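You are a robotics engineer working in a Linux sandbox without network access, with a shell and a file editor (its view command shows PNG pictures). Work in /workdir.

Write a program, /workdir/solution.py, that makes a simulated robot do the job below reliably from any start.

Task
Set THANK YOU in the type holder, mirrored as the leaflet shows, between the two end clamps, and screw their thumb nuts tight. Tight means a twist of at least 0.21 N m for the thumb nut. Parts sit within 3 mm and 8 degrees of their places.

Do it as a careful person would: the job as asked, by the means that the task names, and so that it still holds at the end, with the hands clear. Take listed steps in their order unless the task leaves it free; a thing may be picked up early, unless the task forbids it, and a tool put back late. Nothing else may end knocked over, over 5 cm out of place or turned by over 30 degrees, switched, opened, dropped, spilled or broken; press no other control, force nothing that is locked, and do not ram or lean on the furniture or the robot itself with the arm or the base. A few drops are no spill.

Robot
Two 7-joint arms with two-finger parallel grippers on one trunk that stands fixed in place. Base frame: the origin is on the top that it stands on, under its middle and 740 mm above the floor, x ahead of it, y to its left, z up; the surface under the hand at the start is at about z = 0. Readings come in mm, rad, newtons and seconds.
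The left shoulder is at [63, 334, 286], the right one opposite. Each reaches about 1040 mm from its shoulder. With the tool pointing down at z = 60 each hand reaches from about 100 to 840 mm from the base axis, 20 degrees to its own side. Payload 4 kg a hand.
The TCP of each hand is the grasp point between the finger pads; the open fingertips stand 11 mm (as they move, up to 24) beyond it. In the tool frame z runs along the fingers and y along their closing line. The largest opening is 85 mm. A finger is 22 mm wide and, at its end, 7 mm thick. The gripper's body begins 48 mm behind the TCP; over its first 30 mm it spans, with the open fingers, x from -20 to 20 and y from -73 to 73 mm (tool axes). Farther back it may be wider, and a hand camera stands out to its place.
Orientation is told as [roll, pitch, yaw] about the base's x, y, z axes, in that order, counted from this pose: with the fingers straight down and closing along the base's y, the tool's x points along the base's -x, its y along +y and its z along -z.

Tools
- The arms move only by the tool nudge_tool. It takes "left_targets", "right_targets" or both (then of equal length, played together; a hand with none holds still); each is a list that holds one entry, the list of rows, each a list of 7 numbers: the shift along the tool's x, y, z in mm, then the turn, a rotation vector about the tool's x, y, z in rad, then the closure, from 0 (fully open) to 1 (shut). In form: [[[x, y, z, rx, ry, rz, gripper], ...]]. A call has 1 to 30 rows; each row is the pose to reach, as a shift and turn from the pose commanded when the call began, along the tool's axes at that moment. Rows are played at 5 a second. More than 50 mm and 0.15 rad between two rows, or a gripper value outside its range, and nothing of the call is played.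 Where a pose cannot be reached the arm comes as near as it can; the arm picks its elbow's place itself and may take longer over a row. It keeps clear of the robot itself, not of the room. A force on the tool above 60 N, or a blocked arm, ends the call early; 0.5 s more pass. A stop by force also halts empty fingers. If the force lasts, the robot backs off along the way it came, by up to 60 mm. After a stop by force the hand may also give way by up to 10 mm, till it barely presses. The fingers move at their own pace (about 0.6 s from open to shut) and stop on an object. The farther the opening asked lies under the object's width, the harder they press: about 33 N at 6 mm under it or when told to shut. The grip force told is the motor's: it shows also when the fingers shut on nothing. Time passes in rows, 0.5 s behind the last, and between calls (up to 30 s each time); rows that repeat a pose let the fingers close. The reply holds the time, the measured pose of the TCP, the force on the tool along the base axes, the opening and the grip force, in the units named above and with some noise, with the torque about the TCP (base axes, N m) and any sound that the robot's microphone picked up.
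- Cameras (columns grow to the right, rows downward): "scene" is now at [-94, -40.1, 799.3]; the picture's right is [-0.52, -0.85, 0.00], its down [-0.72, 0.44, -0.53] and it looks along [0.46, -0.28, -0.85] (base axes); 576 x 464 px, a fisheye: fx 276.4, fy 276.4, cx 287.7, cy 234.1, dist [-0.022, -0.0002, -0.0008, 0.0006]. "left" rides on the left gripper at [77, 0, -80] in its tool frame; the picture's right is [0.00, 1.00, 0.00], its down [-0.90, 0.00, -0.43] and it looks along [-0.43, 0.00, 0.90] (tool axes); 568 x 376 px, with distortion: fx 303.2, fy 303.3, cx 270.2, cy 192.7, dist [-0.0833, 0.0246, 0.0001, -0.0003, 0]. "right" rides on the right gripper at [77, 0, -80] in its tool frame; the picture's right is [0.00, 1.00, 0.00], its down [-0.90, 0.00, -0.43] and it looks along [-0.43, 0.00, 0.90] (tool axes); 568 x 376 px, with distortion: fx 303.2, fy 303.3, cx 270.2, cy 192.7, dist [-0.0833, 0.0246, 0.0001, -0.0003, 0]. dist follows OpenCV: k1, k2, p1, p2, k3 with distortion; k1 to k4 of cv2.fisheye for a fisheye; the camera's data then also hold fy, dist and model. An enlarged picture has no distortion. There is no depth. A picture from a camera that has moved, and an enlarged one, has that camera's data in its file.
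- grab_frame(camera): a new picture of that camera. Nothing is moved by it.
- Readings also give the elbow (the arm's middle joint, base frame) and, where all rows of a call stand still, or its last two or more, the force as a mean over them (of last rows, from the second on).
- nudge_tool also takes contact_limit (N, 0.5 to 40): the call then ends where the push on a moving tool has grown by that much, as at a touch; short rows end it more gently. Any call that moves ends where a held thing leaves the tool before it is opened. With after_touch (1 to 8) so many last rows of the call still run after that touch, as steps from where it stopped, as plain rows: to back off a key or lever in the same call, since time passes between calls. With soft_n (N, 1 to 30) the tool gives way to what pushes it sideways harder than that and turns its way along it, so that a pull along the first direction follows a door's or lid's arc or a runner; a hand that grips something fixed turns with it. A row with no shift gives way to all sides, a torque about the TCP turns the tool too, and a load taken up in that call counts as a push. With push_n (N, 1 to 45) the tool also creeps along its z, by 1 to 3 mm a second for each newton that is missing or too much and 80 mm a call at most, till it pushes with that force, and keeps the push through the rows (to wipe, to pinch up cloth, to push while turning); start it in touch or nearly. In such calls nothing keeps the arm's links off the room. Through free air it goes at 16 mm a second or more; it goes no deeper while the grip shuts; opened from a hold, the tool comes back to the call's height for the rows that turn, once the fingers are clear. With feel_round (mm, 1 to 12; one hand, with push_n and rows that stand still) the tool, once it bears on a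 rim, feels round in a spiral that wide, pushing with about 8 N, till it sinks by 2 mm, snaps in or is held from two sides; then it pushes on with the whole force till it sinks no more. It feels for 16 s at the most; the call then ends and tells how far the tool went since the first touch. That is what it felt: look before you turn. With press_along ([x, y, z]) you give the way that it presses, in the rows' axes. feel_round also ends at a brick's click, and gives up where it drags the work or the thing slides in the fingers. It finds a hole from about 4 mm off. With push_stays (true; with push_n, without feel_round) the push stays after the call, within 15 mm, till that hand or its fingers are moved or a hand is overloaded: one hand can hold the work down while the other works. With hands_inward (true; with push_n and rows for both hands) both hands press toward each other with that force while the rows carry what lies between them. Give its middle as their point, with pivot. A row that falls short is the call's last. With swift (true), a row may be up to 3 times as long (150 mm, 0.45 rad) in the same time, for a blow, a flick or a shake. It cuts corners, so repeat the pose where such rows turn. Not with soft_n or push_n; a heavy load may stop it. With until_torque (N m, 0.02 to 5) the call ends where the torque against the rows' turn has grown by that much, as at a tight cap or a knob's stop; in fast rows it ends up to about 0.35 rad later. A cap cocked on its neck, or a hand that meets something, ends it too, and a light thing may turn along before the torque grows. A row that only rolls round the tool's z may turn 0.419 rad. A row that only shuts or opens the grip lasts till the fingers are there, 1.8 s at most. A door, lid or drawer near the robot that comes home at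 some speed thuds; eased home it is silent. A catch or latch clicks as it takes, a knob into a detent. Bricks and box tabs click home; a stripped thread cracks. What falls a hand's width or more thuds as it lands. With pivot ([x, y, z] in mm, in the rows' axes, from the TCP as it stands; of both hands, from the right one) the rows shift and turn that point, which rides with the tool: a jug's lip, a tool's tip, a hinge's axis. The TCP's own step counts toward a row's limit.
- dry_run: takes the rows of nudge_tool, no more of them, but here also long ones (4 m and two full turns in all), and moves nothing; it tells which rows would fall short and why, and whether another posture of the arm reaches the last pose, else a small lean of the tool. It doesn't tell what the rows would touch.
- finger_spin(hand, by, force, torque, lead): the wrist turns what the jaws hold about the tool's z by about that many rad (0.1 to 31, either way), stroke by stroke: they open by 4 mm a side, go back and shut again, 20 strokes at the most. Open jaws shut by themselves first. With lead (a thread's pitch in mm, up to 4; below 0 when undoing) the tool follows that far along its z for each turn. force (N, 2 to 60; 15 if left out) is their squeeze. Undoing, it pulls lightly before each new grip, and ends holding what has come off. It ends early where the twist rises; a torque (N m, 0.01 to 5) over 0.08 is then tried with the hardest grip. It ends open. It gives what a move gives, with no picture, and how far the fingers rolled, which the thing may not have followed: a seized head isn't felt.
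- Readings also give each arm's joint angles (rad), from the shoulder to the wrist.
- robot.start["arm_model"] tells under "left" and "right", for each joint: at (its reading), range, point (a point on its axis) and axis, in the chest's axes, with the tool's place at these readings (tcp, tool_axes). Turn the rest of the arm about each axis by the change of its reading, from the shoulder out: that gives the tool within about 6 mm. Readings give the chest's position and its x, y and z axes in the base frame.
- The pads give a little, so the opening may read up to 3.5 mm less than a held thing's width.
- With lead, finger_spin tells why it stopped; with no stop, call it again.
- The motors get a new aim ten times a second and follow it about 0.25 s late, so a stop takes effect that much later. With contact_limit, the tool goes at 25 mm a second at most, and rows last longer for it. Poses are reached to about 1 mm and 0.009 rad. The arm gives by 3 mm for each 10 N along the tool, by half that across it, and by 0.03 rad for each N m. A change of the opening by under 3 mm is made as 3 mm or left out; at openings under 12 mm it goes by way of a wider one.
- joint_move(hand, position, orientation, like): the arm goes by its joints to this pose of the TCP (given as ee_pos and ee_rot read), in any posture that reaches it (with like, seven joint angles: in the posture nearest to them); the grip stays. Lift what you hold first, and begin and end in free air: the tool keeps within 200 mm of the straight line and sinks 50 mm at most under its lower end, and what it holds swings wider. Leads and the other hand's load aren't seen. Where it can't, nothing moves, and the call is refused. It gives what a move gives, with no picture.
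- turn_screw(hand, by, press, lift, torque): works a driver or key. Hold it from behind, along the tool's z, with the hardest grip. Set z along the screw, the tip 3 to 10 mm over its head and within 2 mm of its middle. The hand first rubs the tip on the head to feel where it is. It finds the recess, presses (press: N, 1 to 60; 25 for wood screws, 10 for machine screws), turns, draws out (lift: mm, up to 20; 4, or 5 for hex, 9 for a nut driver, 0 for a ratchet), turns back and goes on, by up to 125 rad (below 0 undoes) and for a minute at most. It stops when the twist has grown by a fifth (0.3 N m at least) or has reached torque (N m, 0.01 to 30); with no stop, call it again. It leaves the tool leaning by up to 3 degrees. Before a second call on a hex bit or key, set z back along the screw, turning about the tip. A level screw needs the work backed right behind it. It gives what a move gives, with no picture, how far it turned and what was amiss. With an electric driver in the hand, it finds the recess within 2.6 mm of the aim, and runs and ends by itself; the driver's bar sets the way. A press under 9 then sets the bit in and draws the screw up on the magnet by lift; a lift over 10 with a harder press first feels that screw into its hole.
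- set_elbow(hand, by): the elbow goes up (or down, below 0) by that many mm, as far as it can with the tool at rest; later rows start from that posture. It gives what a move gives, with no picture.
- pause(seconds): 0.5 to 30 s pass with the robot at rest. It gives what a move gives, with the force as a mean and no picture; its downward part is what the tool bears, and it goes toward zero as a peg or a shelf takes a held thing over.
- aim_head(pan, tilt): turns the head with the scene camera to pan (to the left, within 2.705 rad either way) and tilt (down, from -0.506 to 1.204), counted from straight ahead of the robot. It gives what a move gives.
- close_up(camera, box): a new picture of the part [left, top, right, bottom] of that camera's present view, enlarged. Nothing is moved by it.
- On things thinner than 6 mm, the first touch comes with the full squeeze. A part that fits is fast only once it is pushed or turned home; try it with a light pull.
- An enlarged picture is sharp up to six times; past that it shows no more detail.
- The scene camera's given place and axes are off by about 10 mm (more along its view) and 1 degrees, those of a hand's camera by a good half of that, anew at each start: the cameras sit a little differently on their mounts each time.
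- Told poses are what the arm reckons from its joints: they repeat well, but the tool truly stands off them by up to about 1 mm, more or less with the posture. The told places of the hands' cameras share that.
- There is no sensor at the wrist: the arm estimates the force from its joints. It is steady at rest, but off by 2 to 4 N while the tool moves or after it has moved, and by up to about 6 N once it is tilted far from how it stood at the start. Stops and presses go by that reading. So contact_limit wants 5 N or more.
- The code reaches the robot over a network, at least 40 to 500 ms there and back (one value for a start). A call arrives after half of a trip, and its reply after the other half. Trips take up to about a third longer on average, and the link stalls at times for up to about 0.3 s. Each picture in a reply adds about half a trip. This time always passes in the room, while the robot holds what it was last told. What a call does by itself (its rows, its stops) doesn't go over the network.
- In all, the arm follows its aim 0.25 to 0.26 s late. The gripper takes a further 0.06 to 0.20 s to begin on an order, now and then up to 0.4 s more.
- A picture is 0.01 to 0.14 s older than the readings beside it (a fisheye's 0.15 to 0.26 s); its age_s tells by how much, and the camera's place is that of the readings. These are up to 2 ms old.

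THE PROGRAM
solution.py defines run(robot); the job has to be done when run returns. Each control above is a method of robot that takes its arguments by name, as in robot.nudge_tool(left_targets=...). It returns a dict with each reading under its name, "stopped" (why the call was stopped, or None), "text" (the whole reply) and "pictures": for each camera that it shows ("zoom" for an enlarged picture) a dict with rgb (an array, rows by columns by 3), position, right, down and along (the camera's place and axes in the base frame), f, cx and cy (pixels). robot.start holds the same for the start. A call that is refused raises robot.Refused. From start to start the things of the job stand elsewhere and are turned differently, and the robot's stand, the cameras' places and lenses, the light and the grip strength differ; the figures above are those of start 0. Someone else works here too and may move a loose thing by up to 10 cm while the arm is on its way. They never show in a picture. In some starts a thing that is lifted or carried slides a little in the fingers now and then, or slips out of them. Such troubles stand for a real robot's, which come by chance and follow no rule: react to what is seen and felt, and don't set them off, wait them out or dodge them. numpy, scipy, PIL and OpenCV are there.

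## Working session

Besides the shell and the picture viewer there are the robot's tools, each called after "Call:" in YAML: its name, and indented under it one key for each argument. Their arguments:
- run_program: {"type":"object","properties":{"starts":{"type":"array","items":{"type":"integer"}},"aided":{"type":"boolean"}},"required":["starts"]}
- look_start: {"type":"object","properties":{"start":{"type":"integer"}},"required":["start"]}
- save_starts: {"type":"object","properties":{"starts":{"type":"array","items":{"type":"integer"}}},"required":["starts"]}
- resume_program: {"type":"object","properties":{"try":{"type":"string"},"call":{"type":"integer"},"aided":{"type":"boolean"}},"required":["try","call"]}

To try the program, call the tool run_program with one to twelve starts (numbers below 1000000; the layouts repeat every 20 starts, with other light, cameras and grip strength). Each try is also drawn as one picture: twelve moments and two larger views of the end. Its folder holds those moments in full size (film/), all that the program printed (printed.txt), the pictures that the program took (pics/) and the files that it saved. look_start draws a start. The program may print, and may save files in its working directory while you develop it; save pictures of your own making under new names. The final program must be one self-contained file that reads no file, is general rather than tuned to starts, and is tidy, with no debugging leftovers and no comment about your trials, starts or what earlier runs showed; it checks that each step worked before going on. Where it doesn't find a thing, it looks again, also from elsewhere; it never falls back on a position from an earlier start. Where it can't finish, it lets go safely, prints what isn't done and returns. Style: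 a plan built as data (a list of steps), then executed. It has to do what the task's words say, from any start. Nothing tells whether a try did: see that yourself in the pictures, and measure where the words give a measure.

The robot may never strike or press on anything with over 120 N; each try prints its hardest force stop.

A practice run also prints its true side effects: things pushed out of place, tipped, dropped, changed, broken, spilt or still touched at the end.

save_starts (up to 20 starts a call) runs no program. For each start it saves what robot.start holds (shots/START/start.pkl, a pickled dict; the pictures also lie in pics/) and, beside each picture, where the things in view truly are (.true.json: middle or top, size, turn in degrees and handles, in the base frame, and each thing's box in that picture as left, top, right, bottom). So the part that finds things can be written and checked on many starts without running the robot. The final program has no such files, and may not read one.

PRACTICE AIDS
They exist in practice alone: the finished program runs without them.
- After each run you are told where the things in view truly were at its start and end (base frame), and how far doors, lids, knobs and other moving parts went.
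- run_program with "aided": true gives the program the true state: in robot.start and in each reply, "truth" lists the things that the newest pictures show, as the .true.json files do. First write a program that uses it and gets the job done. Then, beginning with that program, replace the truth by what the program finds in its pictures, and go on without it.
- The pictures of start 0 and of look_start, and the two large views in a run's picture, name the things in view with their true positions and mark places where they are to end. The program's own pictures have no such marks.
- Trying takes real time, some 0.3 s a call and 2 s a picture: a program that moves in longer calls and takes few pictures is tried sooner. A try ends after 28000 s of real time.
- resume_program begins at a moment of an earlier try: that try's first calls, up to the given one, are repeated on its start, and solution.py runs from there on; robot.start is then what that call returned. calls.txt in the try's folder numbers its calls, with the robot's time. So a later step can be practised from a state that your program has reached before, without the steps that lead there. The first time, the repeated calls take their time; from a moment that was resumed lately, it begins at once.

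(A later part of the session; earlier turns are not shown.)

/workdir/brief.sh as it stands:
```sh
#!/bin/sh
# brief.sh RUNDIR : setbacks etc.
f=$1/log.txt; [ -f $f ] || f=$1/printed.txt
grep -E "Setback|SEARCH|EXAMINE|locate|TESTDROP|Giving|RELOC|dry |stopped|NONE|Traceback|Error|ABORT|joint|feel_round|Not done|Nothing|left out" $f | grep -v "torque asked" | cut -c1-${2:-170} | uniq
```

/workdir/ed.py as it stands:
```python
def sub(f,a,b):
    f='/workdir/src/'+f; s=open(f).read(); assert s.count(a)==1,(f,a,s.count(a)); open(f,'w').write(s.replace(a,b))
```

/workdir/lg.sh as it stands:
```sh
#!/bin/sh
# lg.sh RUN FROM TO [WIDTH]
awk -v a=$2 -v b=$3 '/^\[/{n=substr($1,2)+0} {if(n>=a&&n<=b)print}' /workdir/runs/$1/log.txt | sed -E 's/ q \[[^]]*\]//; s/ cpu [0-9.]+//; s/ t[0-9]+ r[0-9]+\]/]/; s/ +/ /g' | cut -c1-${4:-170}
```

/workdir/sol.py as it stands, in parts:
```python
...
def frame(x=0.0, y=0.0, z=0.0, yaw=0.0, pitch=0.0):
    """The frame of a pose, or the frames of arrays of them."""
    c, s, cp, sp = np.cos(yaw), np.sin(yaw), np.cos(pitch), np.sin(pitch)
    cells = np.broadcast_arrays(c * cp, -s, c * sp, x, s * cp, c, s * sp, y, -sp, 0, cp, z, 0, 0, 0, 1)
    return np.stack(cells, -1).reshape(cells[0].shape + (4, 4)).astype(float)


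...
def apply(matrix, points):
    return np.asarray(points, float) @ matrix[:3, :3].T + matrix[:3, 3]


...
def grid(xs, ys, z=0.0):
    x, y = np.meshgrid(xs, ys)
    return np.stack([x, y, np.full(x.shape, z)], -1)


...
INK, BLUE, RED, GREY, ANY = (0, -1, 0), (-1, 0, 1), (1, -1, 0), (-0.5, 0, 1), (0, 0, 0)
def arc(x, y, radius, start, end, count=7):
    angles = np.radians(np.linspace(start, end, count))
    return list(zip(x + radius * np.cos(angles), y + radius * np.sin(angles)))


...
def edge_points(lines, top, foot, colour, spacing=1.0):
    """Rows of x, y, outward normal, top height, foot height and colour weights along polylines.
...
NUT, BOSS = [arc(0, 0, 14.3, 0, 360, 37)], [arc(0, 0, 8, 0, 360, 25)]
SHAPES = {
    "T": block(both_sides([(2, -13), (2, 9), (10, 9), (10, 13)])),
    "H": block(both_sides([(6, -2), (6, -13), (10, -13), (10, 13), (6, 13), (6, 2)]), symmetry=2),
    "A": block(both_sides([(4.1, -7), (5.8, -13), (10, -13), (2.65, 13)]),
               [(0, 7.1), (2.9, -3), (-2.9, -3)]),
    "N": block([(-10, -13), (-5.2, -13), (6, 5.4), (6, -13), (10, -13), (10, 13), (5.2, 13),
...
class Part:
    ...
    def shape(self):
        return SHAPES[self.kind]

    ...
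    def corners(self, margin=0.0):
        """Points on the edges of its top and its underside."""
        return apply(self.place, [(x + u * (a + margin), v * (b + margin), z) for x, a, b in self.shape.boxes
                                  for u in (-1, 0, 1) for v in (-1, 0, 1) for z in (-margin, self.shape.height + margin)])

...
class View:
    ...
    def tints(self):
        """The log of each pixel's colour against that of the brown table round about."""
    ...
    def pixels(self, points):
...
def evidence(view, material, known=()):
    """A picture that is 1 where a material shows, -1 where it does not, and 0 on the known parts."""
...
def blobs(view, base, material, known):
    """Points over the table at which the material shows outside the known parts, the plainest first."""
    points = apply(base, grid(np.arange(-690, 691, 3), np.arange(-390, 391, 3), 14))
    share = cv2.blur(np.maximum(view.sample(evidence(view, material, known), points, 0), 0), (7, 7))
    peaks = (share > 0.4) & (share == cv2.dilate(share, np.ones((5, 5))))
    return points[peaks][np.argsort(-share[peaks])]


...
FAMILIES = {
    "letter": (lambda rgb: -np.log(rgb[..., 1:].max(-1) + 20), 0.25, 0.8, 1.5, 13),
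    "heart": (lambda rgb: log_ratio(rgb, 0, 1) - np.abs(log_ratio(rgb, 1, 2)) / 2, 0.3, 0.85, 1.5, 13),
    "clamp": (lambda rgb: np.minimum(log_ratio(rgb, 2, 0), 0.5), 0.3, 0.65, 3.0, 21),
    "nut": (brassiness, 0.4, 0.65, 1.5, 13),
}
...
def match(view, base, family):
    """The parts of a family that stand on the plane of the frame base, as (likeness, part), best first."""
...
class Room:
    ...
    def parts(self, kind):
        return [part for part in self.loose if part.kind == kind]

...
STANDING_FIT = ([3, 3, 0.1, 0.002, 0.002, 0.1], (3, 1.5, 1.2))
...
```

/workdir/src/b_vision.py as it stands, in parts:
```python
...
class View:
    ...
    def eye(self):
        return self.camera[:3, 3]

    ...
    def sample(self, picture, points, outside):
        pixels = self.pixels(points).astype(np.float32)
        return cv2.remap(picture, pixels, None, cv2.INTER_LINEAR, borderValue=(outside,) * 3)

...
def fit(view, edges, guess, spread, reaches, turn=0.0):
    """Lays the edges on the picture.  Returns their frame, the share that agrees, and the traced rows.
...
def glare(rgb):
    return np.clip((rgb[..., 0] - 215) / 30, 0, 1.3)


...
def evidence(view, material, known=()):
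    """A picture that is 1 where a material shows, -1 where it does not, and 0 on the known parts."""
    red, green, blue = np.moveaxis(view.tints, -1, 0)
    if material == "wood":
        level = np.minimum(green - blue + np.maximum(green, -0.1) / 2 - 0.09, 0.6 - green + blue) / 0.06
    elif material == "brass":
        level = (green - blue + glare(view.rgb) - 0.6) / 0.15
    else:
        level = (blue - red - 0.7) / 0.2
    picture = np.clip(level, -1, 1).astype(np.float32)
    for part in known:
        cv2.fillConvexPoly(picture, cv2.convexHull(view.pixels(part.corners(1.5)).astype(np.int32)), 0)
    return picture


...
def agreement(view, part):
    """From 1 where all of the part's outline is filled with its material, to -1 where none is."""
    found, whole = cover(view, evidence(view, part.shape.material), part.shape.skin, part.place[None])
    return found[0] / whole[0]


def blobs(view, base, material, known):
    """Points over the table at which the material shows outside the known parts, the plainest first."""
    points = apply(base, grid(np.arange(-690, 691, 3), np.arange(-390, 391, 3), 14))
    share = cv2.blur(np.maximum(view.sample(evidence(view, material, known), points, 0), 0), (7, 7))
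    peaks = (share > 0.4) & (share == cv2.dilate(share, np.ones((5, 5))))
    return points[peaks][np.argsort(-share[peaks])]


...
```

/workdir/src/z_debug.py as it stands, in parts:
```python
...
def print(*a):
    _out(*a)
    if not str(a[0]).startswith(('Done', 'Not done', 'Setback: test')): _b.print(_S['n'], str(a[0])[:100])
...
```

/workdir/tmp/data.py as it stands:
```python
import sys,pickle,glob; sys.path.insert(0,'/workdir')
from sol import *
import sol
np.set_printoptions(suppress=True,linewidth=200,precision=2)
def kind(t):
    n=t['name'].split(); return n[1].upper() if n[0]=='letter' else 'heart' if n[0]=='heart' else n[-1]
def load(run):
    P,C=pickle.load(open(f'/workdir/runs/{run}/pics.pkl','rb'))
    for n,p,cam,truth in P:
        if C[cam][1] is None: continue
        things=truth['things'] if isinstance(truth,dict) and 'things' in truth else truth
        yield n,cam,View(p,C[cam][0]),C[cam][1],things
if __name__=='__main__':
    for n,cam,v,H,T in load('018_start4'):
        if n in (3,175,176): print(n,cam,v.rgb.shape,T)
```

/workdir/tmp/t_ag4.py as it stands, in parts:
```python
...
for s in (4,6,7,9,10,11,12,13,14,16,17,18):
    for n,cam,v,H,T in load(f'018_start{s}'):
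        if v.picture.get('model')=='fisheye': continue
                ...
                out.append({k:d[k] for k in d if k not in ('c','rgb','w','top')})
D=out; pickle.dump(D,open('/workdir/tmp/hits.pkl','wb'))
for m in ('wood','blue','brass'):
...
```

View /workdir/tmp/m.png

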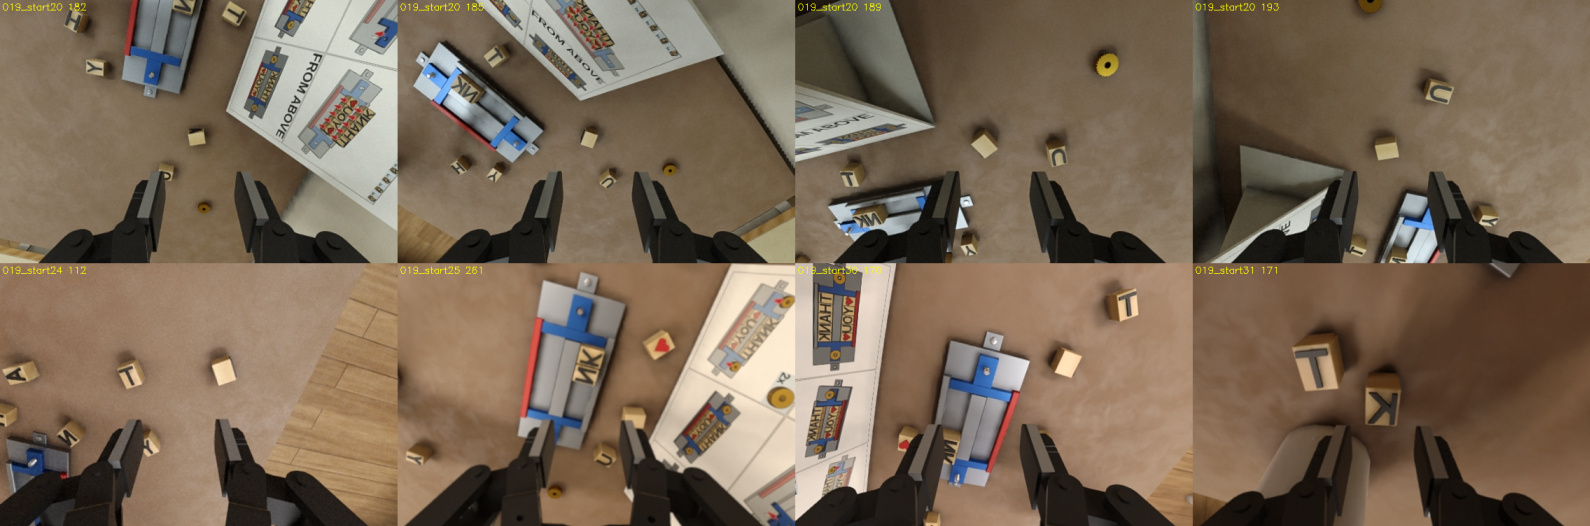

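```bash
cd /workdir && export OMP_NUM_THREADS=1 && cat > tmp/t1.py <<'EOF'
import sys; sys.path.insert(0,'/workdir/tmp')
from data import *
for run,p,ns in (('019_start24',(452,-663,24),range(110,140)),('019_start30',(428,-400,24),range(168,200)),('019_start25',(399,49,28),range(258,268))):
    for n,cam,v,H,T in load(run):
        if n in ns:
            x,y=np.round(v.pixels(np.array(p,float))).astype(int)
            if 0<x<v.rgb.shape[1] and 0<y<v.rgb.shape[0]:
                b=blobs(v,H,'wood',[]); d=norm(b-p,axis=1).min() if len(b) else -1
                print(run,n,cam,x,y,v.rgb[y,x],v.tints[y,x],round(float(evidence(v,'wood')[y,x]),2),'blob',round(d),[h[1].kind for f in FAMILIES for h in match(v,H,f) if norm(h[1].middle-p)<40])
EOF
python3 tmp/t1.py; ./lg.sh 019_start30 177 200 130 | grep -E "EXAM"; ./lg.sh 019_start31 172 172 400 | grep -o "out of reach.*"; grep -E "^\[(43[7-9]|44[0-4]) " runs/019_start27/log.txt | grep -E "nudge|set_e" | sed -E 's/F \[[^]]*\]//' | cut -c1-150
```

```text
019_start24 112 right 321 156 [246. 216. 173.] [0.39 0.43 0.39] 1.0 blob 11 ['nut']
019_start24 113 scene 453 214 [255. 224. 184.] [0.5  0.57 0.58] 1.0 blob 17 ['nut']
019_start24 116 scene 514 99 [248. 218. 180.] [0.41 0.45 0.42] 1.0 blob 14 ['nut']
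019_start24 118 scene 374 342 [247. 217. 178.] [0.41 0.45 0.41] 1.0 blob 16 ['nut']
019_start24 122 right 91 143 [239. 208. 164.] [0.35 0.38 0.32] 1.0 blob 13 ['nut']
019_start30 170 right 390 144 [253. 226. 185.] [0.43 0.54 0.55] 1.0 blob 10 ['nut']
019_start30 171 scene 424 248 [234. 196. 154.] [0.47 0.51 0.5 ] 1.0 blob 13 []
019_start30 174 scene 285 115 [232. 194. 152.] [0.45 0.51 0.5 ] 1.0 blob 10 []
019_start30 175 scene 575 334 [234. 195. 153.] [0.47 0.53 0.51] 1.0 blob 19 []
019_start30 176 scene 109 326 [233. 195. 154.] [0.45 0.52 0.51] 1.0 blob 10 []
019_start30 177 scene 351 541 [232. 194. 153.] [0.47 0.55 0.54] 1.0 blob 10 []
019_start30 180 right 262 203 [240. 202. 160.] [0.47 0.53 0.54] 1.0 blob 10 ['nut']
019_start25 261 right 338 225 [215. 180. 129.] [0.48 0.55 0.54] 1.0 blob 14 []
019_start25 264 right 272 204 [241. 199. 148.] [0.55 0.59 0.58] 1.0 blob 14 ['nut']
[177] EXAMINE A [ 428.62 -406.62 14.21]
[180] EXAMINE A [1120.46 -489.08 14.44]
[195] EXAMINE A [ 911.15 -691.33 14.64]
[195] EXAMINE A [ 949.2 -653.02 14.6 ]
[195] EXAMINE A [ 868.88 -738.15 14.69]
out of reach, approached as far as the arm can: row 16 (row 16: the arm would meet the robot's body; short by 6.0 mm and 0.0 rad)"]
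[437 t938 r1696] set_e r 0 {'by': 300} [219.2, 309.3, 91.9] [0.002, -0.004, -3.133]  w 38.1 q [ 1.21  1.06 -0.34  0.85 -2.84 -1.27  1.68] 2.2 ['right 
[439 t944 r1704] nudge r 17 {'contact_limit': 14} [219.6, 309.8, 26.9] [0.004, -0.004, -3.133]  w 38.1 q [ 1.15  1.17 -0.5   0.89 -2.64 -1.18  1.59] 5
[440 t946 r1705] nudge r 1  [219.7, 309.9, 27.9] [0.002, -0.004, -3.133]  w 28.6 q [ 1.15  1.17 -0.5   0.89 -2.64 -1.18  1.58] 1.8 
[441 t947 r1707] nudge r 2  [219.4, 308.8, 91.8] [-0.002, -0.004, 3.142]  w 28.6 q [ 1.14  1.09 -0.54  0.85 -2.65 -1.3   1.59] 2.0 
[443 t951 r1714] nudge r 11  [321.1, 183.3, 92.0] [-0.004, 0.002, -1.679]  w 28.6 q [ 0.69  1.   -0.87  1.29 -2.38 -1.18  3.  ] 5.6 
[444 t952 r1716] set_e r 0 {'by': 300} [321.1, 183.4, 92.0] [-0.002, 0.002, -1.681]  w 28.6 q [ 0.71  0.99 -0.82  1.29 -2.42 -1.16  3.02] 2.1 ['right 
```

```bash
cd /workdir && export OMP_NUM_THREADS=1
python3 - <<'EOF'
from ed import sub
sub('b_vision.py','''    if material == "wood":
        level = np.minimum(green - blue + np.maximum(green, -0.1) / 2 - 0.09, 0.6 - green + blue) / 0.06
    elif material == "brass":
        level = (green - blue + glare(view.rgb) - 0.6) / 0.15
    else:
        level = (blue - red - 0.7) / 0.2
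    picture = np.clip(level, -1, 1).astype(np.float32)
    for part in known:
        cv2.fillConvexPoly(picture, cv2.convexHull(view.pixels(part.corners(1.5)).astype(np.int32)), 0)
''','''    yellow = green - blue
    if material == "wood":
        level = np.minimum(yellow + np.clip(green / 2 - 0.09, -0.14, 0.14), 0.6 - yellow) / 0.06
    elif material == "brass":
        level = np.maximum((yellow - 0.6) / 0.15, np.minimum(glare(view.rgb) - 1, 0))
    else:
        level = (blue - red - 0.7) / 0.2
    picture = np.clip(level, -1, 1).astype(np.float32)
    for part in known:
        if part.shape.material == material:
            cv2.fillConvexPoly(picture, cv2.convexHull(view.pixels(part.corners(1.5)).astype(np.int32)), 0)
''')
sub('b_vision.py','and 0 on the known parts."""','and 0 where that tells nothing."""')
sub('b_vision.py','''    points = apply(base, grid(np.arange(-690, 691, 3), np.arange(-390, 391, 3), 14))
    share = cv2.blur(np.maximum(view.sample(evidence(view, material, known), points, 0), 0), (7, 7))
    peaks = (share > 0.4) & (share == cv2.dilate(share, np.ones((5, 5))))
''','''    points = apply(base, grid(np.arange(-660, 661, 3), np.arange(-370, 371, 3), 14))
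    shows = np.maximum(view.sample(evidence(view, material, known), points, 0), 0)
    share = cv2.blur(shows, (7, 7)) - 1.5 * cv2.blur(shows, (35, 35))
    peaks = (share > 0.3) & (share == cv2.dilate(share, np.ones((5, 5))))
''')
EOF
./build.sh; cat > tmp/t_nut.py <<'EOF'
import sys; sys.path.insert(0,'/workdir/tmp')
from data import *
UP=SHAPES['nut'].edges
DOWN=np.vstack([edge_points(NUT,10,np.nan,ANY,3),edge_points(BOSS,14,np.nan,ANY,3),edge_points([arc(0,0,4.3,360,0,37)],14,14,ANY,3)])
R=[];A=[]
for s in (22,23,26,27,28,29):
    for n,cam,v,H,T in load(f'019_start{s}'):
        if cam=='scene': continue
        for t in T:
            if kind(t)=='nut' and t['tilt'] in (0,180) and t['centre'][2]<21:
                c=np.array(t['centre'],float); x,y=v.pixels(c); d=norm(v.eye-c)
                if 30<x<540 and 30<y<215 and d<330:
                    F=frame(c[0]+.7,c[1]-.7,c[2]-7+H[2,3]); sl=np.degrees(np.arccos((v.eye[2]-c[2])/d))
                    R.append((t['tilt'],sl,d,fit(v,UP,F,*STANDING_FIT)[1],fit(v,DOWN,F,*STANDING_FIT)[1],agreement(v,Part('nut',F)),s,n))
R=np.array(R)
for tl in (0,180):
    for lo,hi in ((0,20),(20,33),(33,60)):
        r=R[(R[:,0]==tl)&(R[:,1]>=lo)&(R[:,1]<hi)]
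        if len(r): print(tl,lo,hi,len(r),'up',np.percentile(r[:,3],[0,10,50,90,100]),'down',np.percentile(r[:,4],[0,10,50,90,100]),'diff',np.percentile(r[:,3]-r[:,4],[0,10,90,100]),'ag',np.percentile(r[:,5],[0,10,50]))
D=pickle.load(open('/workdir/tmp/hits.pkl','rb')); out=[]
for s in (4,9,13,16,18):
    for n,cam,v,H,T in load(f'018_start{s}'):
        out+=[(SHAPES[d['kind']].material,d['true'] and d['d']<8,agreement(v,Part(d['kind'],d['F']))) for d in D if d['s']==s and d['n']==n]
for m in ('wood','brass'):
    for tr in (1,0): print(m,tr,np.percentile([a for mm,t,a in out if mm==m and t==tr],[0,1,5,25,50,75,95,100]))
EOF
python3 tmp/t_nut.py; python3 tmp/t1.py | cut -c1-20,60-; sh brief.sh runs/019_start22 110 | sed -n '/TESTDROP/,$p' | tail -n +12 | grep -v "locate\|EXAM\|SEARCH" | sed -E 's/ +/ /g' | head -30
```

```text
0 0 20 4 up [0.93 0.94 0.99 1.   1.  ] down [0.79 0.79 0.81 0.83 0.83] diff [0.14 0.15 0.19 0.2 ] ag [0.67 0.69 0.72]
0 20 33 60 up [0.9  0.94 1.   1.   1.  ] down [0.64 0.74 0.82 0.87 0.88] diff [0.09 0.13 0.21 0.32] ag [-0.32  0.6   0.72]
0 33 60 8 up [0.96 0.98 0.99 1.   1.  ] down [0.57 0.58 0.63 0.67 0.68] diff [0.32 0.33 0.4  0.41] ag [0.15 0.2  0.68]
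180 0 20 5 up [0.6  0.62 0.96 0.99 1.  ] down [0.74 0.75 0.88 0.91 0.92] diff [-0.22 -0.19  0.17  0.23] ag [0.16 0.31 0.66]
180 20 33 49 up [0.35 0.57 0.83 0.99 1.  ] down [0.52 0.74 0.83 0.9  0.97] diff [-0.45 -0.21  0.15  0.16] ag [-0.15 -0.09  0.58]
180 33 60 3 up [0.08 0.11 0.22 0.58 0.67] down [0.53 0.56 0.68 0.76 0.78] diff [-0.7  -0.65  0.02  0.14] ag [0.26 0.29 0.42]
wood 1 [-0.47  0.25  0.46  0.59  0.67  0.74  0.84  0.88]
wood 0 [-1.   -1.   -1.   -0.85 -0.43 -0.38  0.09  0.38]
brass 1 [0.37 0.48 0.54 0.64 0.7  0.74 0.77 0.82]
brass 0 [-0.67 -0.67 -0.59 -0.09  0.08  0.24  0.64  0.66]
019_start24 112 righ.39] 1.0 blob 10 []
019_start24 113 scen.58] 1.0 blob 19 []
019_start24 116 scen42] 1.0 blob 13 []
019_start24 118 scen.41] 1.0 blob 10 []
019_start24 122 righ32] 1.0 blob 13 []
019_start30 170 righ.55] 1.0 blob 10 []
019_start30 171 scen.5 ] 1.0 blob 13 []
019_start30 174 scen.5 ] 1.0 blob 10 []
019_start30 175 scen.51] 1.0 blob 19 []
019_start30 176 scen.51] 1.0 blob 10 []
019_start30 177 scen.54] 1.0 blob 10 []
019_start30 180 righ.54] 1.0 blob 10 []
019_start25 261 righ.54] 1.0 blob 14 []
019_start25 264 righ.58] 1.0 blob 14 []
Setback: test.
[208 t358 r775] plan set the A at x -0, y 28: right RELOC pick [ 298.41 -169.9 50.36 3.16 -0.1 ] put [
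[221 t395 r826] plan set the A at x -0, y 28: right RELOC pick [277.67 81.35 32.05 2.82 -0.7 ] put [239.0
Setback: the right arm cannot go the way that was planned.
[273 t476 r959] nudge r 2 [363.1, 101.7, 92.6] [0.0, 0.0, -1.569] F [0.0, -0.2, 0.6] w 0.0 q [ 0.81 0.75 -0.
Setback: the right arm did not get through: stopped in row 2 (right hand): the held thing left the tool; the c
[308 t542 r1088] TESTDROP
Setback: test.
[330 t577 r1168] plan screw the nut at x -100, y 0: left RELOC pick [154.88 -87.42 27.57 0.14 0.7 ] put [
Setback: the fingers did not shut on the nut.
[339 t608 r1213] plan screw the nut at x -100, y 0: left RELOC pick [154.88 -87.42 27.57 0.14 0.7 ] put [
[364 t658 r1307] plan screw the nut at x -100, y 0: right RELOC pick [319.52 100.93 27.57 2.52 -0.7 ] put 
[381 t691 r1352] nudge r 14 {'contact_limit': 14} [232.0, 117.4, 92.5] [0.005, 0.869, 2.817] F [-0.7, -1.3, 2.
[382 t693 r1357] plan screw the nut at x -100, y 0: left RELOC pick [123.06 -95.34 26.31 3.59 0.5 ] put [
[409 t742 r1434] plan screw the nut at x -100, y 0: left RELOC pick [ 68.64 -154.03 33.75 3.87 -0. ] 
[426 t774 r1481] plan screw the nut at x 100, y 0: left RELOC pick [320.55 87.05 39.52 4.39 -0. ] put [3
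[444 t798 r1530] plan screw the nut at x 100, y 0: left RELOC pick [271.29 102.35 27.57 2.18 -0.7 ] put [ 
[455 t826 r1561] TESTDROP
Setback: test.
[463 t838 r1581] plan screw the nut at x 100, y 0: NONE cpu 1.8
Setback: there is no way to take the nut.
[485 t883 r1664] plan screw the nut at x 100, y 0: left RELOC pick [ 361.61 -248.04 47.27 2. 0. ] p
Setback: the fingers did not shut on the nut.
[492 t900 r1683] plan screw the nut at x 100, y 0: left RELOC pick [ 361.61 -248.04 47.27 2. 0. ] p
Setback: the fingers did not shut on the nut.
[499 t910 r1694] plan screw the nut at x 100, y 0: left RELOC pick [ 361.61 -248.04 47.27 2. 0. ] p
[504 t917 r1701] nudge l 1 [361.7, -248.7, 50.3] [0.0, 0.005, 2.002] F [-0.7, 1.1, 0.1] w 0.0 q [ 1.03 1.06 
Setback: the fingers did not shut on the nut.
[506 t919 r1705] plan screw the nut at x 100, y 0: left RELOC pick [ 361.61 -248.04 47.27 2. 0. ] p
[513 t927 r1721] plan screw the nut at x 100, y 0: left RELOC pick [332.33 -7.51 36. 1.57 0.5 ] put [ 
```

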